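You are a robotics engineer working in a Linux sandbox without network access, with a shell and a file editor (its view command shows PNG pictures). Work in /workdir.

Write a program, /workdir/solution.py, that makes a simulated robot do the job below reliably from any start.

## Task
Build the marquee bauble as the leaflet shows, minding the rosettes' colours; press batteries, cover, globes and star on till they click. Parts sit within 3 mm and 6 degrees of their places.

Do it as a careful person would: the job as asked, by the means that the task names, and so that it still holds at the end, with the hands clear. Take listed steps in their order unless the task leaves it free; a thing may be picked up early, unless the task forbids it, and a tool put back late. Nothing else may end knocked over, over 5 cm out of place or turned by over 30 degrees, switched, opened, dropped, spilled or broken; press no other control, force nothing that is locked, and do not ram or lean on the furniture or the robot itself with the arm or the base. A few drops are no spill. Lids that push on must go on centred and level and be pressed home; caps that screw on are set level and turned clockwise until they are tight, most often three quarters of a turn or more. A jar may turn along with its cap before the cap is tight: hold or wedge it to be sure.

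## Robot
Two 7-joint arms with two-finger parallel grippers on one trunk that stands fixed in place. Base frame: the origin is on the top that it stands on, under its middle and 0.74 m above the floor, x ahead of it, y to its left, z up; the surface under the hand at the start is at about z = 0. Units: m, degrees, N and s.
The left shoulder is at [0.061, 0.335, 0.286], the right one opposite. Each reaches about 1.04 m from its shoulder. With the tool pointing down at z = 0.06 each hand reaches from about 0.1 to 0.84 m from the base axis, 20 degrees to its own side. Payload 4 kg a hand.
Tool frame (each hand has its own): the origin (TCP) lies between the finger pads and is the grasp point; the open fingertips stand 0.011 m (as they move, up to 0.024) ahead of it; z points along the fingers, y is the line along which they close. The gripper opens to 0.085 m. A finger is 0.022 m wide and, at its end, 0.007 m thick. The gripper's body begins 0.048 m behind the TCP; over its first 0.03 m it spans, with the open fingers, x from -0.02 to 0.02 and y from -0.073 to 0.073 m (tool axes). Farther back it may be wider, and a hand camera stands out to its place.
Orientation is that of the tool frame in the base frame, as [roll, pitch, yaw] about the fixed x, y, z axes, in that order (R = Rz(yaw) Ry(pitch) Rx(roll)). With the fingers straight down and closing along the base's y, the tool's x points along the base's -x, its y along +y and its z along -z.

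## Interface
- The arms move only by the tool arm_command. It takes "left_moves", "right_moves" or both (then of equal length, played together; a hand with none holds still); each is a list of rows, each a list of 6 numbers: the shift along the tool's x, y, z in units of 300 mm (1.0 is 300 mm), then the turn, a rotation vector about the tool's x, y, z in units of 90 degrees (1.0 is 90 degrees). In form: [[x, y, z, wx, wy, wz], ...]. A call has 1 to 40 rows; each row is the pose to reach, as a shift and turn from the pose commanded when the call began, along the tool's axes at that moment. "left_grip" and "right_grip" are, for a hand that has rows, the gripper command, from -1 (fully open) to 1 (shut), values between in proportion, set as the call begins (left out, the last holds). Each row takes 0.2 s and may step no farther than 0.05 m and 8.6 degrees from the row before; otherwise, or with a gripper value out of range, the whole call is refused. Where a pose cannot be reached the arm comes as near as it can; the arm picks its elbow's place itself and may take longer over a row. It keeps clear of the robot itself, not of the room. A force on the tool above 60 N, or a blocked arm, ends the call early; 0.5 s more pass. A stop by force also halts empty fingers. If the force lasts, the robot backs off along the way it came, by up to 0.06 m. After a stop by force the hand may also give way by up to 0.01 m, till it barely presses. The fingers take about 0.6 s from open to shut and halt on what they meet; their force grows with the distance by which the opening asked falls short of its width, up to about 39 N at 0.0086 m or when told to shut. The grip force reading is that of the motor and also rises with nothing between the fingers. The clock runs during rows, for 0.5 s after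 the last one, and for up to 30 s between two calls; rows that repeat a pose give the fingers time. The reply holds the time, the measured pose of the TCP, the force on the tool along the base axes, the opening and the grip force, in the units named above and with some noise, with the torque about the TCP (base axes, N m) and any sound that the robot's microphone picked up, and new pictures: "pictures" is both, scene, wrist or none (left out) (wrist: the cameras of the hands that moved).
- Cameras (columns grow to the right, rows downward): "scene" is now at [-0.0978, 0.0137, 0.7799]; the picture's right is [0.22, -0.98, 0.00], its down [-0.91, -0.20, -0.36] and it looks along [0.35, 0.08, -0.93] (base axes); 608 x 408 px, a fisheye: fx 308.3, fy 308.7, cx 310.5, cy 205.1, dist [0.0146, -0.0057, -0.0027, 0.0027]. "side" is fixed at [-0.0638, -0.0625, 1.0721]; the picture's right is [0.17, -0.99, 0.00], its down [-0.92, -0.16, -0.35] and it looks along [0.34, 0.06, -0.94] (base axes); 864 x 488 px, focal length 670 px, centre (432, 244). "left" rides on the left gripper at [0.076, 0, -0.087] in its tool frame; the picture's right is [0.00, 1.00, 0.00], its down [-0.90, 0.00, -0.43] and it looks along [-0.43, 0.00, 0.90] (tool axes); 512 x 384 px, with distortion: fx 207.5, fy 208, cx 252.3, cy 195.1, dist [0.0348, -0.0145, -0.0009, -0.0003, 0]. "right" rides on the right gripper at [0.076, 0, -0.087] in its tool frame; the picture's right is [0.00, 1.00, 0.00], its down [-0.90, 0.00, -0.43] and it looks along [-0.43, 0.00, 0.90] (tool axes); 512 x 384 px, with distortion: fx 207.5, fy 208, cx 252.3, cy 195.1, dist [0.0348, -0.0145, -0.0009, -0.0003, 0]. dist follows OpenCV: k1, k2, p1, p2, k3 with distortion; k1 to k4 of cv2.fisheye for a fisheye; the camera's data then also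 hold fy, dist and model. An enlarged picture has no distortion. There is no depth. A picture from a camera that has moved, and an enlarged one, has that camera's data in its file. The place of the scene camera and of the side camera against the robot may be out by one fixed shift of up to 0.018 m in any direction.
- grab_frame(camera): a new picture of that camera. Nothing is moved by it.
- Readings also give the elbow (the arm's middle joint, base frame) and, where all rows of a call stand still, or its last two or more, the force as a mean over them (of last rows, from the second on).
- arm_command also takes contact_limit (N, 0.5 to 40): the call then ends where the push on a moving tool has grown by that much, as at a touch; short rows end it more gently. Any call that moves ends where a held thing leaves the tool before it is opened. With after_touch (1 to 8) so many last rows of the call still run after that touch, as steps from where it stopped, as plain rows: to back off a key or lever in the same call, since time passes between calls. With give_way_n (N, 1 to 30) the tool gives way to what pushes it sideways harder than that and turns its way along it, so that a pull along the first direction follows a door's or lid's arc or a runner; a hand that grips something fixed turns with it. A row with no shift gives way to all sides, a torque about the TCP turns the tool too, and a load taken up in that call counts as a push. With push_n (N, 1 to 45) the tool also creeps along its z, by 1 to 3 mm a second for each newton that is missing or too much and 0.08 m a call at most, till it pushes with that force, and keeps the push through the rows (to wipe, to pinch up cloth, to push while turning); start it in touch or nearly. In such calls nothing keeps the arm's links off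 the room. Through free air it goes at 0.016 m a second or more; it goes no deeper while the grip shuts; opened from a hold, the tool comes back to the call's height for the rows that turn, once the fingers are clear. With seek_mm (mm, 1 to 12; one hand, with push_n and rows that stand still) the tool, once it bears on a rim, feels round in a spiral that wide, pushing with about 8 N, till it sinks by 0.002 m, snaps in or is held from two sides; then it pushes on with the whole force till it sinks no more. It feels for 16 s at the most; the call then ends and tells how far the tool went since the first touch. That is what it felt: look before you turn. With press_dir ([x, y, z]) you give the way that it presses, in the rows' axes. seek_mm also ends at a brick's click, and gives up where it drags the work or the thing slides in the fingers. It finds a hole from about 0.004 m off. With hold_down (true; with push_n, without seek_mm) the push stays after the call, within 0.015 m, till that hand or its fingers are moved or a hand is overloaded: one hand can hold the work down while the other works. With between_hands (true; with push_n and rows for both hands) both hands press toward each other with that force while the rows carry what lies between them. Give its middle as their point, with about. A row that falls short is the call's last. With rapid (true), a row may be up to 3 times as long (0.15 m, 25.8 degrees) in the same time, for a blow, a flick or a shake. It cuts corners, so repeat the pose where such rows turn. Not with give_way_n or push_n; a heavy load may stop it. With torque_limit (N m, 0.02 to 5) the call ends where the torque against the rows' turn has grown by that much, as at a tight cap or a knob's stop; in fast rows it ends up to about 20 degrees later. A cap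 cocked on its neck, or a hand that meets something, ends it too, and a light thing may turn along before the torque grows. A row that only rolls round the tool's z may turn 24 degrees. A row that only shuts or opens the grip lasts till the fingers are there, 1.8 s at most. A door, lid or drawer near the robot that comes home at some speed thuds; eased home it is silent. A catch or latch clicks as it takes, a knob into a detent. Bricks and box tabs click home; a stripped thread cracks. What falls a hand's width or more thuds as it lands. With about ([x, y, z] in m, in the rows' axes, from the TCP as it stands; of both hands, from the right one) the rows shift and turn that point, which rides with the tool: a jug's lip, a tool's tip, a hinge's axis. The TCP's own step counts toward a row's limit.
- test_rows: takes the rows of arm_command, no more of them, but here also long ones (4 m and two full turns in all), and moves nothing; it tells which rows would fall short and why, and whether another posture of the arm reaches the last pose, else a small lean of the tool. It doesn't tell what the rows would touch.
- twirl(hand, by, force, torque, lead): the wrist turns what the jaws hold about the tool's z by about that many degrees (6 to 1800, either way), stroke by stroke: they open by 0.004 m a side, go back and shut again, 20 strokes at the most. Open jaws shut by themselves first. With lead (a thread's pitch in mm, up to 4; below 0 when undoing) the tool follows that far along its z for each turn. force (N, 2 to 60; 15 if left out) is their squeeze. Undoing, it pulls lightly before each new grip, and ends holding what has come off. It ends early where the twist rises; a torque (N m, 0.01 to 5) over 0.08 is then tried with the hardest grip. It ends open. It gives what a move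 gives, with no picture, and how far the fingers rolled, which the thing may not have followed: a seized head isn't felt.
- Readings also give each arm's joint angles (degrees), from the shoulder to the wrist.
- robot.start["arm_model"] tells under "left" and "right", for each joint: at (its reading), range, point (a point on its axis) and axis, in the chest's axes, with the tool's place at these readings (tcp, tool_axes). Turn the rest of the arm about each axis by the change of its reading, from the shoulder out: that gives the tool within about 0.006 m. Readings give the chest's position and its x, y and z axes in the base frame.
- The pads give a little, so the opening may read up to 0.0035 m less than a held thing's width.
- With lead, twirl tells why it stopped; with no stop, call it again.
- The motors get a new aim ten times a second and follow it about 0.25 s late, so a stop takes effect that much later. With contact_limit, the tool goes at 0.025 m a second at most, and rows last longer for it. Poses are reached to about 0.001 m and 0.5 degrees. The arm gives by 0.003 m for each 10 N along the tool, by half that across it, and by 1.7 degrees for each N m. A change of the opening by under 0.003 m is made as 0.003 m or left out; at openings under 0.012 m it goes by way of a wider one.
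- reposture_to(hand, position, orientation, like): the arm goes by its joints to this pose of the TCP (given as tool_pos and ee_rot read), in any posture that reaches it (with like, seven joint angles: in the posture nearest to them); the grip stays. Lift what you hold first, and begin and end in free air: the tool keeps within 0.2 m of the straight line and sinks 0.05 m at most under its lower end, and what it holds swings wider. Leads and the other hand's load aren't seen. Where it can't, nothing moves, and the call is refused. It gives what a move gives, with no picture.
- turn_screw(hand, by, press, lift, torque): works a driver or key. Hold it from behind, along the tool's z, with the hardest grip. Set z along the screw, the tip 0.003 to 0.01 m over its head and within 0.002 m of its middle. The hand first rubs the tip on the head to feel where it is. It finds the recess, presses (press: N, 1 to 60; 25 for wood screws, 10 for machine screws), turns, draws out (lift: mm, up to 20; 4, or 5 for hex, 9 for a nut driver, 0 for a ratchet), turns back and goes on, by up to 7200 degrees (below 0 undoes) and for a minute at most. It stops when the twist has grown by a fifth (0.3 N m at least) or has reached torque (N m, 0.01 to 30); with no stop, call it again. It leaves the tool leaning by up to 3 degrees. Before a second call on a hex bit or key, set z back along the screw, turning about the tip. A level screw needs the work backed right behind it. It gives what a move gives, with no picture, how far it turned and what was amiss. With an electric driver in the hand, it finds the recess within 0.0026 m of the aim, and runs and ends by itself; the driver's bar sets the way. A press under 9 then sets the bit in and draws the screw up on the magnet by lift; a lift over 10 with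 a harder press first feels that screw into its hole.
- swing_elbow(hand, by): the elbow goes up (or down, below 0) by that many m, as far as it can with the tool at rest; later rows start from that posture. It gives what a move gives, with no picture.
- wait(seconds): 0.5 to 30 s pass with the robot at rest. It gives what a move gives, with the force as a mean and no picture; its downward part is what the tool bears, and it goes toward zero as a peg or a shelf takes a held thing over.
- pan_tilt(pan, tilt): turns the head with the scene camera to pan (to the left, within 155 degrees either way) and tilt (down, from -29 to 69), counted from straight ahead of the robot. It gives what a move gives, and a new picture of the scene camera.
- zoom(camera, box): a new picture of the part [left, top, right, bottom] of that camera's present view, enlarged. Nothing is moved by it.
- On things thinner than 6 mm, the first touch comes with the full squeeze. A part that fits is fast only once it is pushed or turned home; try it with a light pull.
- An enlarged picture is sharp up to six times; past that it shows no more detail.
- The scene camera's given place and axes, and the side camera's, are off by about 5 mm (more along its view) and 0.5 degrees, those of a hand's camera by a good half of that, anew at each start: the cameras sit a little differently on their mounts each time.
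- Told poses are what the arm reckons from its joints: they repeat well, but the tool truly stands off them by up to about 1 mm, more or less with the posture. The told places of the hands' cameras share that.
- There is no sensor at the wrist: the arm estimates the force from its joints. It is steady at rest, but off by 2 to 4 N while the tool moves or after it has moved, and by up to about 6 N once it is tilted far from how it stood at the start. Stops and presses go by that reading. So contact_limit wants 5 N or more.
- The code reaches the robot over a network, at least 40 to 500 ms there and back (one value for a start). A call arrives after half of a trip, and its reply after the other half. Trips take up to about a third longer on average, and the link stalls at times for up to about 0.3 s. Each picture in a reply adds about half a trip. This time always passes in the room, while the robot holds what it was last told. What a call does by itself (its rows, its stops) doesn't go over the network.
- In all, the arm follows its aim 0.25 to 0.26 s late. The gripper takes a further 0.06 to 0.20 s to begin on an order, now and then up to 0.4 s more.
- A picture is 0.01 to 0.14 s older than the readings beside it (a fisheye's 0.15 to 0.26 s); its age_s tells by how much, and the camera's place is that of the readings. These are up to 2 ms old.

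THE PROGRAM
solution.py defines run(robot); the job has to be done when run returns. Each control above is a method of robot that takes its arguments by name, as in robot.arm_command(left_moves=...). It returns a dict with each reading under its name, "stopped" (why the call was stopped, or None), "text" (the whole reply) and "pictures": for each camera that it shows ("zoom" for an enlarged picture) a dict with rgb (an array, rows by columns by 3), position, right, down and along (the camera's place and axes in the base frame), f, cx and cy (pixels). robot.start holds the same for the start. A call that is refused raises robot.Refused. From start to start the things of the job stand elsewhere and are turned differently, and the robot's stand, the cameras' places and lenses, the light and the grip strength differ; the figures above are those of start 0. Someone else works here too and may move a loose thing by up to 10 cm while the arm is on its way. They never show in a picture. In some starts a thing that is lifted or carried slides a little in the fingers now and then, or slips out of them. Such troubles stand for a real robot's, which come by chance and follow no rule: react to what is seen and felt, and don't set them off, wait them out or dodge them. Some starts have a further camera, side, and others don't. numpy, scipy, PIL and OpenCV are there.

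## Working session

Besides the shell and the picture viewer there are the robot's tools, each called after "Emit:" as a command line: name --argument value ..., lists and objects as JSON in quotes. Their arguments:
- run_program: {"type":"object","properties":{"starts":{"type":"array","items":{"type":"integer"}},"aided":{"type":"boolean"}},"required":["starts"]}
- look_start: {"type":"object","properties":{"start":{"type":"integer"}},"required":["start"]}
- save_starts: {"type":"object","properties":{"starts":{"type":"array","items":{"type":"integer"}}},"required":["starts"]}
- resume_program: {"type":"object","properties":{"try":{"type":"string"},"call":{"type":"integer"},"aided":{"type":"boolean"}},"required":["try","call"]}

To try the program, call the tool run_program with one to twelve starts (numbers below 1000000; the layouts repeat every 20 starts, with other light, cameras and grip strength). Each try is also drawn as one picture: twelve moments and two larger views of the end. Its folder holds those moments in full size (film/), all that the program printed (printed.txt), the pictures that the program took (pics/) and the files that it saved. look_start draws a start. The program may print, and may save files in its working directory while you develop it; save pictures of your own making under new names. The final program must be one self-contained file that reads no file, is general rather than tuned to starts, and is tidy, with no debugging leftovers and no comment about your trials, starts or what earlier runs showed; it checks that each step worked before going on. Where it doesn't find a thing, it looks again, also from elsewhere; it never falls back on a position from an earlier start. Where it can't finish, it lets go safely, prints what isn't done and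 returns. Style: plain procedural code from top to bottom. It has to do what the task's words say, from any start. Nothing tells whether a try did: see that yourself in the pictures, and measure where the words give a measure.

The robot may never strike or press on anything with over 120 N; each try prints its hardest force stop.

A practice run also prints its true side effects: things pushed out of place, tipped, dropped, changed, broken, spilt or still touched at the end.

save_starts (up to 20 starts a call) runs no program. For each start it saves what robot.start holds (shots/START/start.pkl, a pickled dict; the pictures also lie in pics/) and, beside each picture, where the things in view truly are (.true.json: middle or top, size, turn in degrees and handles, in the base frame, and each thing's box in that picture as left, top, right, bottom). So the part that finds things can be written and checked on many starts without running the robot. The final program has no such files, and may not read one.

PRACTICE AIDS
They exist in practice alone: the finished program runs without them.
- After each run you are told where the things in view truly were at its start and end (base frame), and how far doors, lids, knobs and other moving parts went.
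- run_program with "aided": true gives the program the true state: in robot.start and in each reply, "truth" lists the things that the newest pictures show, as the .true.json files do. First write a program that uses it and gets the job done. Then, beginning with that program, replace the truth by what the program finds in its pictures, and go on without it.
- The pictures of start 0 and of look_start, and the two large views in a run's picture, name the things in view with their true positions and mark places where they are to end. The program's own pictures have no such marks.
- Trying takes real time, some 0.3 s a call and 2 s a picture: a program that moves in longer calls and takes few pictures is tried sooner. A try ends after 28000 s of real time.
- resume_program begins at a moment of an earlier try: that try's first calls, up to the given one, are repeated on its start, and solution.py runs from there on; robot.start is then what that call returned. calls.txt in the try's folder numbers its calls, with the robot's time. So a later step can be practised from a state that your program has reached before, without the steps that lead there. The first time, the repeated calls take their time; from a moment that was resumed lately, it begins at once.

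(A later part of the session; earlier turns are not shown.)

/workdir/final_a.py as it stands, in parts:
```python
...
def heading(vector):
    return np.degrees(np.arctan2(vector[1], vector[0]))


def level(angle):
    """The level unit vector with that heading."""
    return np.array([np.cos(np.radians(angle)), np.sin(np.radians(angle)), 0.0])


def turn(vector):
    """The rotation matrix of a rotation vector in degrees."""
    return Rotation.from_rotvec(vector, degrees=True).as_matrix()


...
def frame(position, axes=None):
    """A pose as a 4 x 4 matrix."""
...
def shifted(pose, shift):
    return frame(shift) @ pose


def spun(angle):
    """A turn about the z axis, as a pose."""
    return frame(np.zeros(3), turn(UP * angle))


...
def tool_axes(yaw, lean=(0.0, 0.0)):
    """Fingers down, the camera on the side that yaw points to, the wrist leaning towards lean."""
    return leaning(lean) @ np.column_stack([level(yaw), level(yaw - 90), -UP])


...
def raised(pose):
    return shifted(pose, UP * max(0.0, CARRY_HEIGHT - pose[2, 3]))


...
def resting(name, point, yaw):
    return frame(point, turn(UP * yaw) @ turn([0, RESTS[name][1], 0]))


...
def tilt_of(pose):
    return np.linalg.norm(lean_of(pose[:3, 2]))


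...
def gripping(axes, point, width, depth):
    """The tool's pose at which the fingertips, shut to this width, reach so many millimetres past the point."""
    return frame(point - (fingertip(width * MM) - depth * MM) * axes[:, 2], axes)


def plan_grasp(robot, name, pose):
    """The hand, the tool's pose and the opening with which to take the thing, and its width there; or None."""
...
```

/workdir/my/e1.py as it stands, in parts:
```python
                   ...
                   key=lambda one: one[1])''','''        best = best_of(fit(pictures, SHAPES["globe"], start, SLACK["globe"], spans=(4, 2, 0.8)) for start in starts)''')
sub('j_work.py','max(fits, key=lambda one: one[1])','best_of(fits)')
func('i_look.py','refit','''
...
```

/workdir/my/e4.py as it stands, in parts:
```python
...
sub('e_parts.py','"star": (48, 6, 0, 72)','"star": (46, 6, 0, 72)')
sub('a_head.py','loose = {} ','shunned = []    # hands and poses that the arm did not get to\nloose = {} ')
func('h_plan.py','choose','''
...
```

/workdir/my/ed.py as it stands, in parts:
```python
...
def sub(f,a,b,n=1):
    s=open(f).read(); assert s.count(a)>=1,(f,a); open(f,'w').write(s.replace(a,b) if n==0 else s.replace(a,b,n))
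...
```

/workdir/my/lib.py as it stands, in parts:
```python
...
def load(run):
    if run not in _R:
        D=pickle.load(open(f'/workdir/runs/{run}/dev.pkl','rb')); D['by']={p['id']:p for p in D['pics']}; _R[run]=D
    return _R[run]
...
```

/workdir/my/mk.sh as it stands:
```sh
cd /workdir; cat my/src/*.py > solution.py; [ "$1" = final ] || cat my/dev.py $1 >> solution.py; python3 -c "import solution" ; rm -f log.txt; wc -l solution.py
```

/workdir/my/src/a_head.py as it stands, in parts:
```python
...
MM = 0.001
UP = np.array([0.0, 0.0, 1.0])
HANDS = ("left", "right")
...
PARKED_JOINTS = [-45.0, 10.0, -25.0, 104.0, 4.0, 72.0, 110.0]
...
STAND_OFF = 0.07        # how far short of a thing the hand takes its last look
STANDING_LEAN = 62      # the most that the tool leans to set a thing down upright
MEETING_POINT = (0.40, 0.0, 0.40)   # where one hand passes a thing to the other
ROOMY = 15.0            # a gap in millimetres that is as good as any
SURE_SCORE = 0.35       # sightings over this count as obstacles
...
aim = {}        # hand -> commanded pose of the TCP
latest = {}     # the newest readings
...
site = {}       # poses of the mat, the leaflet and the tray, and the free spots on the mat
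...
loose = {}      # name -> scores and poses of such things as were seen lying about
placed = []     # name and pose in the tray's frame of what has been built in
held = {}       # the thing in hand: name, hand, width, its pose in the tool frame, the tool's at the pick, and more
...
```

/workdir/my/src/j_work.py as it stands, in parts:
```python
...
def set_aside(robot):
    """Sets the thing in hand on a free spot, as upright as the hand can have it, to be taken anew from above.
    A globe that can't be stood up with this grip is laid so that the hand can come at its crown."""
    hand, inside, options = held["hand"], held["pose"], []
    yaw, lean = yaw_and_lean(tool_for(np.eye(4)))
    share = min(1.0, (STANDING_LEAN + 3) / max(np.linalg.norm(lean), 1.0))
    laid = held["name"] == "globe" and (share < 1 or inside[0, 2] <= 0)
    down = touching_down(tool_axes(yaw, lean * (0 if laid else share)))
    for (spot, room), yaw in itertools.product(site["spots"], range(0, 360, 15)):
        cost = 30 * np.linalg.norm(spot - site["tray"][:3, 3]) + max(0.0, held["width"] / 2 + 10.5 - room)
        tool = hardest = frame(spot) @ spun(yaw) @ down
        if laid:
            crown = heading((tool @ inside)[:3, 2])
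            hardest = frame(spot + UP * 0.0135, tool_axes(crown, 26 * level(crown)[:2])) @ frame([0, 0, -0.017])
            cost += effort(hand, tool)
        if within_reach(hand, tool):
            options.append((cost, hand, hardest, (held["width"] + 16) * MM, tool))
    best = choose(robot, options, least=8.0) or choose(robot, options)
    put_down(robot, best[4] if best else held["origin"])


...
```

```bash
cd /workdir/my; python3 - <<'E'
import glob,re,collections
C=collections.Counter()
for f in sorted(glob.glob('/workdir/runs/02[347]_*/log.txt'))+sorted(glob.glob('/workdir/runs/018_*/log.txt')):
    t=open(f).read(); out=[]
    for blk in re.split(r'\] build_in (?=[a-z])',t)[1:]:
        if blk.startswith('globe'):
            n=len(re.findall(r'\] +set_aside *\n',blk)); s=len(re.findall(r'TESTDROP|left the tool',blk)); p=len(re.findall(r'pick_up  -> False',blk))
            out.append(f"{n}{'d'*s}{'x'*p}"); C[n-s]+=1
    print(f.split('/')[3],' '.join(out),end=' | ')
print(C)
E
```

```text
023_start60 2 1 1 2 1 1 | 023_start62 2 2d 1 2 2d 1dx | 023_start64 1 1 2dx 2 1 2 | 023_start65 4d 1 1 1 3d 2 | 023_start70 3d 2d 1 1 1 2 | 023_start72 3dd 1 2 1 1 1 | 023_start78 2dx 2dx 1 1 1x 1 | 023_start79 4dd 2 1 1d 1 1 | 024_start100 1 1 1 2 1 2 | 024_start101 1 1 1 1 1 2 | 024_start103 1 1 1 1 1 1 | 024_start104 1 2d 1x 3d 1 2 | 024_start106 2 1 1d 2 1 2 | 024_start107 1 1 1 1 1 2 | 024_start109 1 1 1 1 1 1 | 024_start111 1 1 1 1 1 1 | 024_start113  | 024_start115 1 1 2 1 1 2 | 024_start116 2 1d 1 1 1 2 | 024_start118 1 1 1 1 1 1 | 027_start125 2 1 1 1 1 1 | 018_start40 0 0 0 0 0 0 | 018_start41 0 0 0 0 0 0 | 018_start42 0 0 0 0 0 0 | 018_start43 0 0 0 0 0 0 | 018_start46 0d 0 0d 0 0 0 | 018_start48 0d 0dd 0 0d 0 0 | 018_start49 0 0 0 0 0 0 | 018_start51  | 018_start53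 0 0 0 0 0d 0 | 018_start54 0 0 0 0 0 0 | 018_start56 0 0 0 0 0 0 | 018_start57 0 0 0 0 0 0 | Counter({1: 88, 0: 64, 2: 27, -1: 5, 3: 1, -2: 1})
```

```bash
cd /workdir/my; python3 - <<'E'
from lib import *
import json,os
for r in sorted(glob.glob('/workdir/runs/026_*')):
    c=[l.split() for l in open(r+'/calls.txt') if l[0].isdigit()]
    k=collections=__import__('collections').Counter(x[3] for x in c)
    js=sorted(glob.glob(r+'/pics/*_zoom.json'),key=lambda s:int(os.path.basename(s).split('_')[0]))
    sc=sum(json.load(open(j))['position'][2]>0.6 for j in js)
    print(r[-3:],dict(k),'scene zooms',sc)
E
```

```text
122 {'pan_tilt': 1, 'arm_command': 596, 'zoom': 138, 'test_rows': 126, 'reposture_to': 1} scene zooms 24
125 {'pan_tilt': 1, 'arm_command': 629, 'zoom': 131, 'test_rows': 133} scene zooms 27
128 {'pan_tilt': 1, 'arm_command': 526, 'zoom': 126, 'test_rows': 114} scene zooms 24
130 {'pan_tilt': 1, 'arm_command': 578, 'zoom': 129, 'test_rows': 135} scene zooms 21
132 {'pan_tilt': 1, 'arm_command': 511, 'zoom': 124, 'test_rows': 127, 'reposture_to': 1} scene zooms 24
134 {'pan_tilt': 1, 'arm_command': 575, 'zoom': 134, 'test_rows': 123} scene zooms 21
137 {'pan_tilt': 1, 'arm_command': 532, 'zoom': 129, 'test_rows': 107, 'reposture_to': 1} scene zooms 27
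139 {'pan_tilt': 1, 'arm_command': 507, 'zoom': 120, 'test_rows': 103} scene zooms 21
140 {'pan_tilt': 1, 'arm_command': 502, 'zoom': 129, 'test_rows': 106} scene zooms 27
141 {'pan_tilt': 1, 'arm_command': 524, 'zoom': 126, 'test_rows': 108} scene zooms 24
143 {'pan_tilt': 1, 'arm_command': 515, 'zoom': 125, 'test_rows': 131, 'reposture_to': 2} scene zooms 21
153 {'pan_tilt': 1, 'arm_command': 532, 'zoom': 122, 'test_rows': 108} scene zooms 21
```

```bash
cd /workdir/my; python3 - <<'E'
from ed import *
sub('a_head.py','''STANDING_LEAN = 62      # the most that the tool leans to set a thing down upright
''','''STANDING_LEAN = 62      # the most that the tool leans to set a thing down upright
CROWN_LEAN = 37         # the lean that there has to be room for, to take a lying globe so that it can be stood up
''')
sub('j_work.py','''    """Sets the thing in hand on a free spot, as upright as the hand can have it, to be taken anew from above.''',
'''    """Sets the thing in hand on another free spot, as upright as the hand can have it, to be taken anew from above.''')
sub('j_work.py','''        tool = hardest = frame(spot) @ spun(yaw) @ down
''','''        cost += 20 * (np.linalg.norm((spot - held["origin"][:3, 3])[:2]) < 0.04)
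        tool = hardest = frame(spot) @ spun(yaw) @ down
''')
sub('j_work.py','''            hardest = frame(spot + UP * 0.0135, tool_axes(crown, 26 * level(crown)[:2])) @ frame([0, 0, -0.017])
''','''            hardest = gripping(tool_axes(crown, CROWN_LEAN * level(crown)[:2]), spot + UP * 0.0135, 27, 6.5)
''')
E
cat > s125.py <<'E'
from lib import *
class Mock:
    def test_rows(s,**k): return dict(text='ok')
make_room=lambda *a:None; park=lambda *a,**k:None
got=[]; put_down=lambda r,t:got.append(t)
rng=np.random.default_rng(0)
import collections; C=collections.Counter()
for r in sorted(glob.glob('/workdir/runs/02[47]_*/dev.pkl')):
    d=pickle.load(open(r,'rb'))
    if len(d['placed'])<15: continue
    site.update(d['site']); placed[:]=d['placed'][:-2]; loose.clear(); out=[]
    for k in range(6):
        hand='right'; latest.update({h+'_joint angles':PARKED_JOINTS for h in HANDS}); aim['left']=frame([0.33,0.5,0.3],tool_axes(-90))
        yaw=rng.uniform(-180,180); side=rng.choice([0,180]); at=np.array([rng.uniform(.22,.55),site['tray'][1,3]-rng.uniform(.2,.42),0.0195])
        pose=resting('globe',at,yaw); tool=gripping(tool_axes(yaw+side),at,27,6.5); aim[hand]=raised(tool)
        held.clear(); held.update(name='globe',hand=hand,width=27,pose=np.linalg.inv(tool)@pose,origin=tool)
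        set_aside(Mock()); t=got[-1]; p=t@held['pose']; aim[hand]=shifted(t,UP*.03); held.clear(); res=''
        for tilt,dy in ((80,0),(90,0),(96,0),(94,5),(94,-5)):
            q=frame(p[:3,3],turn(UP*(heading(p[:3,2])+dy))@turn([0,tilt,0]))
            h,g,_,w=plan_grasp(Mock(),'globe',q); ins=np.linalg.inv(g)@q
            ok=180-tilt_of(ins)<=65 and ins[0,2]>0; res+='.' if ok else 'X'; C[ok]+=1
        out.append(f"{res}({(p[0,3]-site['tray'][0,3])/MM:.0f},{(p[1,3]-site['tray'][1,3])/MM:.0f};{heading(p[:3,2]):.0f})")
    print(r.split('/')[3][-3:],' '.join(out))
print(C)
E
python3 s125.py; mv src src_new; cp -r ../src_024 src; python3 s125.py | tail -1; rm -r src; mv src_new src
```

```text
Traceback (most recent call last):
  File "/workdir/my/s125.py", line 17, in <module>
    set_aside(Mock()); t=got[-1]; p=t@held['pose']; aim[hand]=shifted(t,UP*.03); held.clear(); res=''
    ~~~~~~~~~^^^^^^^^
  File "/workdir/my/src/j_work.py", line 168, in set_aside
    best = choose(robot, options, least=8.0) or choose(robot, options)
           ~~~~~~^^^^^^^^^^^^^^^^^^^^^^^^^^^
  File "/workdir/my/src/h_plan.py", line 79, in choose
    make_room(robot, hand)
    ~~~~~~~~~^^^^^^^^^^^^^
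  File "/workdir/my/src/c_motion.py", line 209, in make_room
    park(robot, other_hand(hand))
    ~~~~^^^^^^^^^^^^^^^^^^^^^^^^^
  File "/workdir/my/src/c_motion.py", line 187, in park
    there = off_by(hand, goal)[0] < 0.02 or swing(robot, hand, goal)
            ~~~~~~^^^^^^^^^^^^
  File "/workdir/my/src/c_motion.py", line 98, in off_by
    gap = np.linalg.inv(pose) @ measured(hand)
                                ~~~~~~~~^^^^^^
  File "/workdir/my/src/c_motion.py", line 14, in measured
    axes = Rotation.from_euler("xyz", latest[hand + "_ee_rot"], degrees=True).as_matrix()
                                      ~~~~~~^^^^^^^^^^^^^^^^^^
KeyError: 'left_ee_rot'
Traceback (most recent call last):
  File "/workdir/my/s125.py", line 17, in <module>
    set_aside(Mock()); t=got[-1]; p=t@held['pose']; aim[hand]=shifted(t,UP*.03); held.clear(); res=''
    ~~~~~~~~~^^^^^^^^
  File "/workdir/my/src/j_work.py", line 167, in set_aside
    best = choose(robot, options, least=8.0) or choose(robot, options)
           ~~~~~~^^^^^^^^^^^^^^^^^^^^^^^^^^^
  File "/workdir/my/src/h_plan.py", line 79, in choose
    make_room(robot, hand)
    ~~~~~~~~~^^^^^^^^^^^^^
  File "/workdir/my/src/c_motion.py", line 209, in make_room
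    park(robot, other_hand(hand))
    ~~~~^^^^^^^^^^^^^^^^^^^^^^^^^
  File "/workdir/my/src/c_motion.py", line 187, in park
    there = off_by(hand, goal)[0] < 0.02 or swing(robot, hand, goal)
            ~~~~~~^^^^^^^^^^^^
  File "/workdir/my/src/c_motion.py", line 98, in off_by
    gap = np.linalg.inv(pose) @ measured(hand)
                                ~~~~~~~~^^^^^^
  File "/workdir/my/src/c_motion.py", line 14, in measured
    axes = Rotation.from_euler("xyz", latest[hand + "_ee_rot"], degrees=True).as_matrix()
                                      ~~~~~~^^^^^^^^^^^^^^^^^^
KeyError: 'left_ee_rot'
```

```bash
cd /workdir/my; sed -i 's/^from lib import \*/exec(open("lib.py").read())/' s125.py; grep -c CROWN_LEAN src/*.py | grep -v :0; python3 s125.py; mv src src_new; cp -r ../src_024 src; python3 s125.py | tail -1; rm -r src; mv src_new src
```

```text
src/a_head.py:1
src/j_work.py:1
100 .....(-63,-135;-15) .....(147,-218;120) .....(147,-216;105) .....(121,-110;-75) .....(147,-218;90) .....(13,-141;-60)
101 .....(15,-141;-75) .....(92,-213;-15) .....(15,-141;-75) .....(15,-141;-75) .....(15,-141;-30) .....(15,-141;-30)
103 .....(13,-139;-75) .....(13,-139;-75) .....(-63,-135;135) .....(13,-139;-75) .....(-63,-135;-15) .....(-63,-135;-15)
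104 .....(12,-139;-30) .....(-64,-135;135) .....(12,-139;-75) .....(12,-139;-30) .....(12,-139;-75) .....(12,-139;-30)
106 .....(10,-208;0) .....(12,-140;-60) .....(12,-140;-60) .....(-64,-136;150) .....(10,-208;135) .....(118,-113;-75)
107 .....(16,-136;-45) .....(-62,-134;150) .....(148,-213;90) .....(-62,-134;150) .....(16,-136;-60) .....(-38,-202;30)
109 .....(-63,-135;150) .....(93,-213;60) .....(19,-211;45) .....(93,-213;60) .....(19,-211;30) .....(93,-213;-30)
111 .....(121,-109;-75) .....(11,-185;-15) .....(11,-139;-60) .....(-65,-133;-75) .....(11,-185;0) .....(-65,-133;-15)
115 .....(-65,-137;150) .....(-43,-202;-30) .....(15,-210;135) .....(145,-212;90) .....(13,-138;-60) .....(15,-210;-15)
116 .....(17,-137;-90) .....(85,-131;-90) .....(85,-131;-90) .....(17,-137;-30) .....(17,-137;-60) .....(17,-137;-90)
118 .....(-61,-135;-60) .....(15,-139;-75) .....(17,-211;-15) .....(-61,-135;-60) .....(15,-139;-75) .....(15,-139;-75)
125 .....(118,-115;-75) .....(118,-115;-90) .....(118,-115;-90) .....(118,-115;-90) .....(118,-115;-90) .....(118,-115;-90)
Counter({np.True_: 360})
Counter({np.True_: 348, np.False_: 12})
```

```bash
cd /workdir; awk 'length>120' my/src/*.py; rm -rf src_028; cp -r my/src src_028; sh my/mk.sh
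```

```text
1691 solution.py
```

Emit:
run_program --starts '[145,162,164,166,167,169,171,175,176,178,185,190]'

```text
start 145: the program ran to its end; ended at 921 s after 804 calls; force stops 0; side effects: none; picture: runs/028_start145/film.png
truly, at the start (base frame, m): plaid insert middle [0.442, 0.269, 0.018], turned 60.0 degrees; paper rosette middle [0.477, -0.29, 0.016], turned -90.0 degrees; paper rosette middle [0.402, -0.365, 0.016], turned -90.0 degrees; paper rosette middle [0.477, -0.44, 0.016], turned -90.0 degrees; paper rosette middle [0.402, -0.44, 0.016], turned -90.0 degrees; paper rosette middle [0.477, -0.365, 0.016], turned -90.0 degrees; paper rosette middle [0.402, -0.29, 0.016], turned -90.0 degrees; light globe middle [0.542, -0.418, 0.012], turned 18.0 degrees; light globe middle [0.565, -0.506, 0.012], turned -50.0 degrees; light globe middle [0.249, -0.251, 0.018], turned -161.0 degrees; light globe middle [0.311, -0.354, 0.019], turned -1.0 degrees; light globe middle [0.22, -0.39, 0.012], turned 158.0 degrees; light globe middle [0.314, -0.255, 0.018], turned -49.0 degrees; glitter star middle [0.196, -0.036, 0.007], turned 136.0 degrees; battery middle [0.273, 0.22, 0.013], turned -90.0 degrees; battery middle [0.273, 0.13, 0.013], turned -90.0 degrees
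truly, at the end (base frame, m): plaid insert middle [0.353, -0.113, 0.029], turned 88.0 degrees; paper rosette middle [0.351, -0.172, 0.024], turned -74.0 degrees; paper rosette middle [0.404, -0.144, 0.024], turned -61.0 degrees; paper rosette middle [0.301, -0.142, 0.024], turned -32.0 degrees; paper rosette middle [0.354, -0.053, 0.024], turned -35.0 degrees; paper rosette middle [0.302, -0.082, 0.024], turned -46.0 degrees; paper rosette middle [0.406, -0.084, 0.024], turned -59.0 degrees; light globe middle [0.355, -0.053, 0.043], turned -83.0 degrees; light globe middle [0.302, -0.082, 0.043], turned -8.0 degrees; light globe middle [0.352, -0.173, 0.043], turned -40.0 degrees; light globe middle [0.406, -0.085, 0.043], turned 113.0 degrees; light globe middle [0.301, -0.142, 0.043], turned -71.0 degrees; light globe middle [0.405, -0.145, 0.043], turned -39.0 degrees; glitter star middle [0.354, -0.116, 0.038], turned -163.0 degrees; battery middle [0.493, -0.117, 0.023], turned -92.0 degrees; battery middle [0.468, -0.116, 0.023], turned -92.0 degrees
The bauble is built.
t=921 calls=804 pics=135 cpu=114

start 162: the program ran to its end; ended at 943 s after 773 calls; force stops 0; side effects: none; picture: runs/028_start162/film.png
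truly, at the start (base frame, m): plaid insert middle [0.407, 0.211, 0.023], turned -90.0 degrees; paper rosette middle [0.477, -0.29, 0.016], turned -90.0 degrees; paper rosette middle [0.402, -0.365, 0.016], turned -90.0 degrees; paper rosette middle [0.477, -0.44, 0.016], turned -90.0 degrees; paper rosette middle [0.402, -0.44, 0.016], turned -90.0 degrees; paper rosette middle [0.477, -0.365, 0.016], turned -90.0 degrees; paper rosette middle [0.402, -0.29, 0.016], turned -90.0 degrees; light globe middle [0.252, -0.274, 0.019], turned -174.0 degrees; light globe middle [0.275, -0.399, 0.019], turned 3.0 degrees; light globe middle [0.415, -0.509, 0.019], turned 22.0 degrees; light globe middle [0.24, -0.327, 0.019], turned 68.0 degrees; light globe middle [0.31, -0.532, 0.012], turned -97.0 degrees; light globe middle [0.249, -0.471, 0.019], turned 142.0 degrees; glitter star middle [0.147, 0.132, 0.007], turned 96.0 degrees; battery middle [0.273, 0.22, 0.013], turned -90.0 degrees; battery middle [0.273, 0.13, 0.013], turned -90.0 degrees
truly, at the end (base frame, m): plaid insert middle [0.355, -0.113, 0.029], turned -90.0 degrees; paper rosette middle [0.354, -0.173, 0.024], turned -73.0 degrees; paper rosette middle [0.406, -0.144, 0.024], turned -62.0 degrees; paper rosette middle [0.407, -0.083, 0.024], turned -45.0 degrees; paper rosette middle [0.355, -0.054, 0.024], turned -27.0 degrees; paper rosette middle [0.302, -0.082, 0.024], turned -46.0 degrees; paper rosette middle [0.302, -0.143, 0.024], turned -59.0 degrees; light globe middle [0.353, -0.173, 0.043], turned -55.0 degrees; light globe middle [0.406, -0.084, 0.043], turned 111.0 degrees; light globe middle [0.302, -0.083, 0.043], turned 143.0 degrees; light globe middle [0.302, -0.143, 0.043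], turned 110.0 degrees; light globe middle [0.355, -0.053, 0.043], turned 9.0 degrees; light globe middle [0.406, -0.144, 0.043], turned -39.0 degrees; glitter star middle [0.356, -0.111, 0.038], turned -18.0 degrees; battery middle [0.494, -0.115, 0.025], turned -91.0 degrees; battery middle [0.468, -0.114, 0.023], turned -90.0 degrees
The bauble is built.
t=943 calls=773 pics=123 cpu=100

start 164: the program ran to its end; ended at 953 s after 781 calls; force stops 0; side effects: none; picture: runs/028_start164/film.png
truly, at the start (base frame, m): plaid insert middle [0.446, 0.359, 0.019], turned 46.0 degrees; paper rosette middle [0.477, -0.19, 0.016], turned -90.0 degrees; paper rosette middle [0.402, -0.265, 0.016], turned -90.0 degrees; paper rosette middle [0.477, -0.34, 0.016], turned -90.0 degrees; paper rosette middle [0.402, -0.34, 0.016], turned -90.0 degrees; paper rosette middle [0.477, -0.265, 0.016], turned -90.0 degrees; paper rosette middle [0.402, -0.19, 0.016], turned -90.0 degrees; light globe middle [0.317, -0.272, 0.018], turned -57.0 degrees; light globe middle [0.359, -0.426, 0.013], turned -119.0 degrees; light globe middle [0.545, -0.328, 0.013], turned -26.0 degrees; light globe middle [0.215, -0.412, 0.012], turned 148.0 degrees; light globe middle [0.442, -0.398, 0.018], turned -108.0 degrees; light globe middle [0.294, -0.369, 0.018], turned -154.0 degrees; glitter star middle [0.115, 0.139, 0.007], turned -140.0 degrees; battery middle [0.273, 0.32, 0.013], turned -90.0 degrees; battery middle [0.273, 0.23, 0.013], turned -90.0 degrees
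truly, at the end (base frame, m): plaid insert middle [0.352, -0.017, 0.029], turned -91.0 degrees; paper rosette middle [0.352, -0.076, 0.024], turned -60.0 degrees; paper rosette middle [0.404, -0.047, 0.024], turned -57.0 degrees; paper rosette middle [0.3, -0.046, 0.024], turned -34.0 degrees; paper rosette middle [0.353, 0.044, 0.024], turned -33.0 degrees; paper rosette middle [0.301, 0.015, 0.024], turned -49.0 degrees; paper rosette middle [0.405, 0.013, 0.024], turned -74.0 degrees; light globe middle [0.404, 0.014, 0.043], turned 36.0 degrees; light globe middle [0.3, 0.015, 0.043], turned -8.0 degrees; light globe middle [0.353, 0.044, 0.043], turned -9.0 degrees; light globe middle [0.351, -0.076, 0.043], turned -69.0 degrees; light globe middle [0.299, -0.045, 0.043], turned -24.0 degrees; light globe middle [0.403, -0.046, 0.043], turned -23.0 degrees; glitter star middle [0.353, -0.019, 0.038], turned -164.0 degrees; battery middle [0.466, -0.017, 0.023], turned -92.0 degrees; battery middle [0.492, -0.018, 0.023], turned -92.0 degrees
The bauble is built.
t=953 calls=781 pics=128 cpu=113

start 166: the program ran to its end; ended at 973 s after 802 calls; force stops 0; side effects: none; picture: runs/028_start166/film.png
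truly, at the start (base frame, m): plaid insert middle [0.449, 0.4, 0.02], turned 178.0 degrees; paper rosette middle [0.477, -0.14, 0.016], turned -90.0 degrees; paper rosette middle [0.402, -0.215, 0.016], turned -90.0 degrees; paper rosette middle [0.477, -0.29, 0.016], turned -90.0 degrees; paper rosette middle [0.402, -0.29, 0.016], turned -90.0 degrees; paper rosette middle [0.477, -0.215, 0.016], turned -90.0 degrees; paper rosette middle [0.402, -0.14, 0.016], turned -90.0 degrees; light globe middle [0.431, -0.356, 0.018], turned -68.0 degrees; light globe middle [0.331, -0.279, 0.019], turned -1.0 degrees; light globe middle [0.575, -0.221, 0.012], turned -31.0 degrees; light globe middle [0.291, -0.382, 0.012], turned -51.0 degrees; light globe middle [0.217, -0.262, 0.012], turned 167.0 degrees; light globe middle [0.216, -0.127, 0.012], turned 161.0 degrees; glitter star middle [0.166, 0.158, 0.007], turned 10.0 degrees; battery middle [0.273, 0.37, 0.013], turned -90.0 degrees; battery middle [0.273, 0.28, 0.013], turned -90.0 degrees
truly, at the end (base frame, m): plaid insert middle [0.35, 0.037, 0.029], turned 90.0 degrees; paper rosette middle [0.349, -0.023, 0.024], turned -63.0 degrees; paper rosette middle [0.402, 0.007, 0.024], turned -72.0 degrees; paper rosette middle [0.401, 0.066, 0.024], turned -48.0 degrees; paper rosette middle [0.35, 0.096, 0.024], turned -45.0 degrees; paper rosette middle [0.297, 0.067, 0.024], turned -47.0 degrees; paper rosette middle [0.298, 0.007, 0.024], turned -59.0 degrees; light globe middle [0.349, -0.023, 0.043], turned -23.0 degrees; light globe middle [0.402, 0.066, 0.043], turned -68.0 degrees; light globe middle [0.298, 0.067, 0.043], turned 8.0 degrees; light globe middle [0.35, 0.097, 0.043], turned -54.0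 degrees; light globe middle [0.297, 0.007, 0.043], turned 21.0 degrees; light globe middle [0.401, 0.006, 0.043], turned -79.0 degrees; glitter star middle [0.352, 0.037, 0.038], turned -90.0 degrees; battery middle [0.464, 0.036, 0.025], turned -91.0 degrees; battery middle [0.489, 0.036, 0.023], turned -91.0 degrees
The bauble is built.
t=973 calls=802 pics=129 cpu=109

start 167: the program ran to its end; ended at 990 s after 762 calls; force stops 0; side effects: none; picture: runs/028_start167/film.png
truly, at the start (base frame, m): plaid insert middle [0.407, 0.486, 0.018], turned -2.0 degrees; paper rosette middle [0.477, -0.09, 0.016], turned -90.0 degrees; paper rosette middle [0.402, -0.165, 0.016], turned -90.0 degrees; paper rosette middle [0.477, -0.24, 0.016], turned -90.0 degrees; paper rosette middle [0.402, -0.24, 0.016], turned -90.0 degrees; paper rosette middle [0.477, -0.165, 0.016], turned -90.0 degrees; paper rosette middle [0.402, -0.09, 0.016], turned -90.0 degrees; light globe middle [0.251, -0.066, 0.018], turned 91.0 degrees; light globe middle [0.223, 0.046, 0.014], turned 163.0 degrees; light globe middle [0.324, -0.124, 0.018], turned 18.0 degrees; light globe middle [0.268, -0.159, 0.018], turned 47.0 degrees; light globe middle [0.268, -0.272, 0.018], turned 103.0 degrees; light globe middle [0.336, -0.299, 0.018], turned -67.0 degrees; glitter star middle [0.332, 0.322, 0.013], turned 49.0 degrees; battery middle [0.273, 0.42, 0.013], turned -90.0 degrees; battery middle [0.273, 0.33, 0.013], turned -90.0 degrees
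truly, at the end (base frame, m): plaid insert middle [0.35, 0.088, 0.029], turned -90.0 degrees; paper rosette middle [0.349, 0.147, 0.024], turned -59.0 degrees; paper rosette middle [0.402, 0.059, 0.024], turned -62.0 degrees; paper rosette middle [0.402, 0.119, 0.024], turned -43.0 degrees; paper rosette middle [0.351, 0.028, 0.024], turned -57.0 degrees; paper rosette middle [0.298, 0.117, 0.024], turned -58.0 degrees; paper rosette middle [0.299, 0.058, 0.024], turned -74.0 degrees; light globe middle [0.401, 0.119, 0.043], turned 83.0 degrees; light globe middle [0.297, 0.118, 0.043], turned -63.0 degrees; light globe middle [0.401, 0.059, 0.043], turned -157.0 degrees; light globe middle [0.35, 0.029, 0.043], turned -65.0 degrees; light globe middle [0.297, 0.058, 0.043], turned -52.0 degrees; light globe middle [0.349, 0.149, 0.043], turned 144.0 degrees; glitter star middle [0.348, 0.09, 0.038], turned 54.0 degrees; battery middle [0.463, 0.09, 0.023], turned -89.0 degrees; battery middle [0.489, 0.09, 0.023], turned -90.0 degrees
The bauble is built.
t=989 calls=762 pics=124 cpu=110

start 169: the program ran to its end; ended at 886 s after 765 calls; force stops 0; side effects: none; picture: runs/028_start169/film.png
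truly, at the start (base frame, m): plaid insert middle [0.481, 0.336, 0.021], turned 97.0 degrees; paper rosette middle [0.477, -0.19, 0.016], turned -90.0 degrees; paper rosette middle [0.402, -0.265, 0.016], turned -90.0 degrees; paper rosette middle [0.477, -0.34, 0.016], turned -90.0 degrees; paper rosette middle [0.402, -0.34, 0.016], turned -90.0 degrees; paper rosette middle [0.477, -0.265, 0.016], turned -90.0 degrees; paper rosette middle [0.402, -0.19, 0.016], turned -90.0 degrees; light globe middle [0.353, -0.143, 0.018], turned 67.0 degrees; light globe middle [0.218, -0.337, 0.012], turned -149.0 degrees; light globe middle [0.484, -0.451, 0.012], turned -137.0 degrees; light globe middle [0.35, -0.321, 0.018], turned 146.0 degrees; light globe middle [0.374, -0.408, 0.018], turned -88.0 degrees; light globe middle [0.236, -0.263, 0.018], turned -161.0 degrees; glitter star middle [0.315, 0.166, 0.013], turned 77.0 degrees; battery middle [0.273, 0.32, 0.013], turned -90.0 degrees; battery middle [0.273, 0.23, 0.013], turned -90.0 degrees
truly, at the end (base frame, m): plaid insert middle [0.351, -0.012, 0.029], turned 89.0 degrees; paper rosette middle [0.35, -0.072, 0.024], turned -60.0 degrees; paper rosette middle [0.402, -0.043, 0.024], turned -63.0 degrees; paper rosette middle [0.298, -0.041, 0.024], turned -34.0 degrees; paper rosette middle [0.351, 0.047, 0.024], turned -45.0 degrees; paper rosette middle [0.299, 0.018, 0.024], turned -49.0 degrees; paper rosette middle [0.403, 0.018, 0.024], turned -72.0 degrees; light globe middle [0.403, 0.017, 0.043], turned 83.0 degrees; light globe middle [0.299, 0.018, 0.043], turned -20.0 degrees; light globe middle [0.351, 0.047, 0.043], turned -175.0 degrees; light globe middle [0.402, -0.043, 0.043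], turned -36.0 degrees; light globe middle [0.298, -0.042, 0.043], turned -23.0 degrees; light globe middle [0.349, -0.073, 0.043], turned -34.0 degrees; glitter star middle [0.349, -0.014, 0.038], turned 126.0 degrees; battery middle [0.464, -0.014, 0.023], turned -91.0 degrees; battery middle [0.49, -0.014, 0.023], turned -91.0 degrees
The bauble is built.
t=886 calls=765 pics=128 cpu=108

start 171: the program ran to its end; ended at 998 s after 780 calls; force stops 0; side effects: none; picture: runs/028_start171/film.png
truly, at the start (base frame, m): plaid insert middle [0.411, 0.279, 0.022], turned -165.0 degrees; paper rosette middle [0.477, -0.24, 0.016], turned -90.0 degrees; paper rosette middle [0.402, -0.315, 0.016], turned -90.0 degrees; paper rosette middle [0.477, -0.39, 0.016], turned -90.0 degrees; paper rosette middle [0.402, -0.39, 0.016], turned -90.0 degrees; paper rosette middle [0.477, -0.315, 0.016], turned -90.0 degrees; paper rosette middle [0.402, -0.24, 0.016], turned -90.0 degrees; light globe middle [0.293, -0.206, 0.019], turned 106.0 degrees; light globe middle [0.287, -0.471, 0.017], turned -90.0 degrees; light globe middle [0.35, -0.312, 0.019], turned 157.0 degrees; light globe middle [0.434, -0.499, 0.012], turned -63.0 degrees; light globe middle [0.503, -0.458, 0.019], turned -24.0 degrees; light globe middle [0.215, -0.349, 0.012], turned 151.0 degrees; glitter star middle [0.238, 0.07, 0.013], turned -170.0 degrees; battery middle [0.273, 0.27, 0.013], turned -90.0 degrees; battery middle [0.273, 0.18, 0.013], turned -90.0 degrees
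truly, at the end (base frame, m): plaid insert middle [0.352, -0.067, 0.029], turned 91.0 degrees; paper rosette middle [0.353, -0.126, 0.024], turned -75.0 degrees; paper rosette middle [0.404, -0.096, 0.024], turned -59.0 degrees; paper rosette middle [0.301, -0.097, 0.024], turned -42.0 degrees; paper rosette middle [0.351, -0.007, 0.024], turned -26.0 degrees; paper rosette middle [0.299, -0.038, 0.024], turned -45.0 degrees; paper rosette middle [0.403, -0.035, 0.024], turned -61.0 degrees; light globe middle [0.353, -0.127, 0.043], turned -37.0 degrees; light globe middle [0.351, -0.007, 0.043], turned -69.0 degrees; light globe middle [0.404, -0.096, 0.043], turned -38.0 degrees; light globe middle [0.3, -0.098, 0.043], turned 7.0 degrees; light globe middle [0.299, -0.038, 0.043], turned 5.0 degrees; light globe middle [0.403, -0.036, 0.043], turned -66.0 degrees; glitter star middle [0.354, -0.067, 0.038], turned -87.0 degrees; battery middle [0.466, -0.065, 0.023], turned -90.0 degrees; battery middle [0.491, -0.065, 0.023], turned -90.0 degrees
The bauble is built.
t=998 calls=780 pics=134 cpu=120

start 175: the program ran to its end; ended at 1076 s after 779 calls; force stops 0; side effects: none; picture: runs/028_start175/film.png
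truly, at the start (base frame, m): plaid insert middle [0.418, 0.447, 0.02], turned 170.0 degrees; paper rosette middle [0.477, -0.09, 0.016], turned -90.0 degrees; paper rosette middle [0.402, -0.165, 0.016], turned -90.0 degrees; paper rosette middle [0.477, -0.24, 0.016], turned -90.0 degrees; paper rosette middle [0.402, -0.24, 0.016], turned -90.0 degrees; paper rosette middle [0.477, -0.165, 0.016], turned -90.0 degrees; paper rosette middle [0.402, -0.09, 0.016], turned -90.0 degrees; light globe middle [0.218, 0.027, 0.012], turned 131.0 degrees; light globe middle [0.345, -0.076, 0.018], turned -174.0 degrees; light globe middle [0.351, -0.274, 0.018], turned -18.0 degrees; light globe middle [0.541, -0.282, 0.013], turned -40.0 degrees; light globe middle [0.278, -0.212, 0.018], turned 17.0 degrees; light globe middle [0.274, -0.284, 0.018], turned 101.0 degrees; glitter star middle [0.173, 0.368, 0.007], turned -148.0 degrees; battery middle [0.273, 0.42, 0.013], turned -90.0 degrees; battery middle [0.273, 0.33, 0.013], turned -90.0 degrees
truly, at the end (base frame, m): plaid insert middle [0.354, 0.085, 0.029], turned 90.0 degrees; paper rosette middle [0.353, 0.145, 0.024], turned -58.0 degrees; paper rosette middle [0.405, 0.057, 0.024], turned -62.0 degrees; paper rosette middle [0.302, 0.055, 0.024], turned -43.0 degrees; paper rosette middle [0.354, 0.025, 0.024], turned -58.0 degrees; paper rosette middle [0.301, 0.114, 0.024], turned -56.0 degrees; paper rosette middle [0.405, 0.116, 0.024], turned -71.0 degrees; light globe middle [0.3, 0.115, 0.043], turned -128.0 degrees; light globe middle [0.301, 0.055, 0.043], turned -6.0 degrees; light globe middle [0.405, 0.056, 0.043], turned -25.0 degrees; light globe middle [0.352, 0.145, 0.043], turned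 -22.0 degrees; light globe middle [0.404, 0.116, 0.043], turned -24.0 degrees; light globe middle [0.353, 0.026, 0.043], turned -24.0 degrees; glitter star middle [0.354, 0.083, 0.038], turned -162.0 degrees; battery middle [0.467, 0.087, 0.023], turned -90.0 degrees; battery middle [0.492, 0.087, 0.023], turned -90.0 degrees
The bauble is built.
t=1076 calls=779 pics=129 cpu=112

start 176: the program ran to its end; ended at 1000 s after 833 calls; force stops 0; side effects: none; picture: runs/028_start176/film.png
truly, at the start (base frame, m): plaid insert middle [0.436, 0.245, 0.02], turned -115.0 degrees; paper rosette middle [0.477, -0.29, 0.016], turned -90.0 degrees; paper rosette middle [0.402, -0.365, 0.016], turned -90.0 degrees; paper rosette middle [0.477, -0.44, 0.016], turned -90.0 degrees; paper rosette middle [0.402, -0.44, 0.016], turned -90.0 degrees; paper rosette middle [0.477, -0.365, 0.016], turned -90.0 degrees; paper rosette middle [0.402, -0.29, 0.016], turned -90.0 degrees; light globe middle [0.542, -0.406, 0.013], turned -57.0 degrees; light globe middle [0.373, -0.503, 0.019], turned 22.0 degrees; light globe middle [0.528, -0.48, 0.019], turned -112.0 degrees; light globe middle [0.25, -0.332, 0.019], turned 14.0 degrees; light globe middle [0.295, -0.24, 0.019], turned 82.0 degrees; light globe middle [0.348, -0.416, 0.019], turned -127.0 degrees; glitter star middle [0.22, 0.126, 0.009], turned 87.0 degrees; battery middle [0.273, 0.22, 0.013], turned -90.0 degrees; battery middle [0.273, 0.13, 0.013], turned -90.0 degrees
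truly, at the end (base frame, m): plaid insert middle [0.352, -0.118, 0.029], turned -90.0 degrees; paper rosette middle [0.351, -0.177, 0.024], turned -76.0 degrees; paper rosette middle [0.404, -0.148, 0.024], turned -59.0 degrees; paper rosette middle [0.299, -0.147, 0.024], turned -31.0 degrees; paper rosette middle [0.352, -0.058, 0.024], turned -32.0 degrees; paper rosette middle [0.3, -0.087, 0.024], turned -47.0 degrees; paper rosette middle [0.404, -0.088, 0.024], turned -60.0 degrees; light globe middle [0.351, -0.057, 0.043], turned -30.0 degrees; light globe middle [0.3, -0.147, 0.043], turned -68.0 degrees; light globe middle [0.3, -0.087, 0.043], turned 155.0 degrees; light globe middle [0.352, -0.177, 0.043], turned 159.0 degrees; light globe middle [0.403, -0.087, 0.043], turned -36.0 degrees; light globe middle [0.404, -0.147, 0.043], turned -37.0 degrees; glitter star middle [0.353, -0.12, 0.038], turned -163.0 degrees; battery middle [0.466, -0.117, 0.023], turned -91.0 degrees; battery middle [0.491, -0.117, 0.023], turned -90.0 degrees
The bauble is built.
t=1000 calls=833 pics=136 cpu=118

start 178: the program ran to its end; ended at 42 s after 23 calls; force stops 0; side effects: none; picture: runs/028_start178/film.png
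truly, at the start (base frame, m): plaid insert middle [0.474, 0.349, 0.02], turned -14.0 degrees; paper rosette middle [0.477, -0.19, 0.016], turned -90.0 degrees; paper rosette middle [0.402, -0.265, 0.016], turned -90.0 degrees; paper rosette middle [0.477, -0.34, 0.016], turned -90.0 degrees; paper rosette middle [0.402, -0.34, 0.016], turned -90.0 degrees; paper rosette middle [0.477, -0.265, 0.016], turned -90.0 degrees; paper rosette middle [0.402, -0.19, 0.016], turned -90.0 degrees; light globe middle [0.266, -0.448, 0.012], turned -90.0 degrees; light globe middle [0.526, -0.289, 0.019], turned 111.0 degrees; light globe middle [0.403, -0.432, 0.013], turned -131.0 degrees; light globe middle [0.246, -0.316, 0.019], turned 121.0 degrees; light globe middle [0.264, -0.164, 0.019], turned -25.0 degrees; light globe middle [0.329, -0.454, 0.013], turned -60.0 degrees; glitter star middle [0.124, 0.227, 0.007], turned -88.0 degrees; battery middle [0.273, 0.32, 0.013], turned -90.0 degrees; battery middle [0.273, 0.23, 0.013], turned -90.0 degrees
truly, at the end (base frame, m): plaid insert middle [0.474, 0.349, 0.02], turned -14.0 degrees; paper rosette middle [0.477, -0.19, 0.016], turned -90.0 degrees; paper rosette middle [0.402, -0.265, 0.016], turned -90.0 degrees; paper rosette middle [0.477, -0.34, 0.016], turned -90.0 degrees; paper rosette middle [0.402, -0.34, 0.016], turned -90.0 degrees; paper rosette middle [0.477, -0.265, 0.016], turned -90.0 degrees; paper rosette middle [0.402, -0.19, 0.016], turned -90.0 degrees; light globe middle [0.266, -0.448, 0.012], turned -90.0 degrees; light globe middle [0.526, -0.289, 0.019], turned 111.0 degrees; light globe middle [0.403, -0.432, 0.013], turned -131.0 degrees; light globe middle [0.246, -0.316, 0.019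], turned 121.0 degrees; light globe middle [0.264, -0.164, 0.019], turned -25.0 degrees; light globe middle [0.329, -0.454, 0.013], turned -60.0 degrees; glitter star middle [0.124, 0.227, 0.007], turned -88.0 degrees; battery middle [0.273, 0.32, 0.013], turned -90.0 degrees; battery middle [0.273, 0.23, 0.013], turned -90.0 degrees
Not done: battery, battery, cover, insert, gold rosette, green rosette, red rosette, gold rosette, green rosette, red rosette, globe, globe, globe, globe, globe, globe, star
t=42 calls=23 pics=11 cpu=4

start 185: the program ran to its end; ended at 926 s after 772 calls; force stops 0; side effects: none; picture: runs/028_start185/film.png
truly, at the start (base frame, m): plaid insert middle [0.442, 0.269, 0.018], turned 60.0 degrees; paper rosette middle [0.477, -0.29, 0.016], turned -90.0 degrees; paper rosette middle [0.402, -0.365, 0.016], turned -90.0 degrees; paper rosette middle [0.477, -0.44, 0.016], turned -90.0 degrees; paper rosette middle [0.402, -0.44, 0.016], turned -90.0 degrees; paper rosette middle [0.477, -0.365, 0.016], turned -90.0 degrees; paper rosette middle [0.402, -0.29, 0.016], turned -90.0 degrees; light globe middle [0.542, -0.418, 0.012], turned 18.0 degrees; light globe middle [0.565, -0.506, 0.012], turned -50.0 degrees; light globe middle [0.249, -0.251, 0.018], turned -161.0 degrees; light globe middle [0.311, -0.354, 0.019], turned -1.0 degrees; light globe middle [0.22, -0.39, 0.012], turned 158.0 degrees; light globe middle [0.314, -0.255, 0.018], turned -49.0 degrees; glitter star middle [0.196, -0.036, 0.007], turned 136.0 degrees; battery middle [0.273, 0.22, 0.013], turned -90.0 degrees; battery middle [0.273, 0.13, 0.013], turned -90.0 degrees
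truly, at the end (base frame, m): plaid insert middle [0.354, -0.116, 0.029], turned 89.0 degrees; paper rosette middle [0.353, -0.175, 0.024], turned -61.0 degrees; paper rosette middle [0.406, -0.146, 0.024], turned -61.0 degrees; paper rosette middle [0.406, -0.087, 0.024], turned -47.0 degrees; paper rosette middle [0.354, -0.056, 0.024], turned -33.0 degrees; paper rosette middle [0.302, -0.085, 0.024], turned -44.0 degrees; paper rosette middle [0.302, -0.145, 0.024], turned -59.0 degrees; light globe middle [0.355, -0.055, 0.043], turned -144.0 degrees; light globe middle [0.302, -0.084, 0.043], turned -6.0 degrees; light globe middle [0.406, -0.086, 0.043], turned -7.0 degrees; light globe middle [0.353, -0.175, 0.043], turned -88.0 degrees; light globe middle [0.301, -0.144, 0.043], turned -72.0 degrees; light globe middle [0.405, -0.146, 0.043], turned -39.0 degrees; glitter star middle [0.355, -0.118, 0.038], turned -162.0 degrees; battery middle [0.468, -0.117, 0.023], turned -91.0 degrees; battery middle [0.494, -0.117, 0.024], turned -91.0 degrees
The bauble is built.
t=926 calls=772 pics=124 cpu=105

start 190: the program ran to its end; ended at 1296 s after 823 calls; force stops 0; side effects: none; picture: runs/028_start190/film.png
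truly, at the start (base frame, m): plaid insert middle [0.477, 0.34, 0.021], turned 66.0 degrees; paper rosette middle [0.477, -0.19, 0.016], turned -90.0 degrees; paper rosette middle [0.402, -0.265, 0.016], turned -90.0 degrees; paper rosette middle [0.477, -0.34, 0.016], turned -90.0 degrees; paper rosette middle [0.402, -0.34, 0.016], turned -90.0 degrees; paper rosette middle [0.477, -0.265, 0.016], turned -90.0 degrees; paper rosette middle [0.402, -0.19, 0.016], turned -90.0 degrees; light globe middle [0.297, -0.371, 0.019], turned -77.0 degrees; light globe middle [0.224, -0.4, 0.014], turned -172.0 degrees; light globe middle [0.216, -0.22, 0.013], turned 172.0 degrees; light globe middle [0.418, -0.43, 0.013], turned -79.0 degrees; light globe middle [0.203, -0.083, 0.012], turned -122.0 degrees; light globe middle [0.316, -0.298, 0.019], turned -145.0 degrees; glitter star middle [0.12, -0.006, 0.007], turned -35.0 degrees; battery middle [0.273, 0.32, 0.013], turned -90.0 degrees; battery middle [0.273, 0.23, 0.013], turned -90.0 degrees
truly, at the end (base frame, m): plaid insert middle [0.35, -0.01, 0.029], turned 89.0 degrees; paper rosette middle [0.35, -0.07, 0.024], turned -74.0 degrees; paper rosette middle [0.403, -0.041, 0.024], turned -63.0 degrees; paper rosette middle [0.299, -0.039, 0.024], turned -34.0 degrees; paper rosette middle [0.352, 0.049, 0.024], turned -43.0 degrees; paper rosette middle [0.299, 0.02, 0.024], turned -42.0 degrees; paper rosette middle [0.403, 0.018, 0.024], turned -74.0 degrees; light globe middle [0.403, 0.019, 0.043], turned -80.0 degrees; light globe middle [0.35, -0.07, 0.043], turned 134.0 degrees; light globe middle [0.298, -0.039, 0.043], turned 19.0 degrees; light globe middle [0.299, 0.021, 0.043], turned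 -54.0 degrees; light globe middle [0.352, 0.05, 0.043], turned 21.0 degrees; light globe middle [0.402, -0.041, 0.043], turned -23.0 degrees; glitter star middle [0.351, -0.008, 0.038], turned -19.0 degrees; battery middle [0.465, -0.013, 0.023], turned -91.0 degrees; battery middle [0.49, -0.013, 0.023], turned -91.0 degrees
The bauble is built.
t=1296 calls=823 pics=131 cpu=115
```

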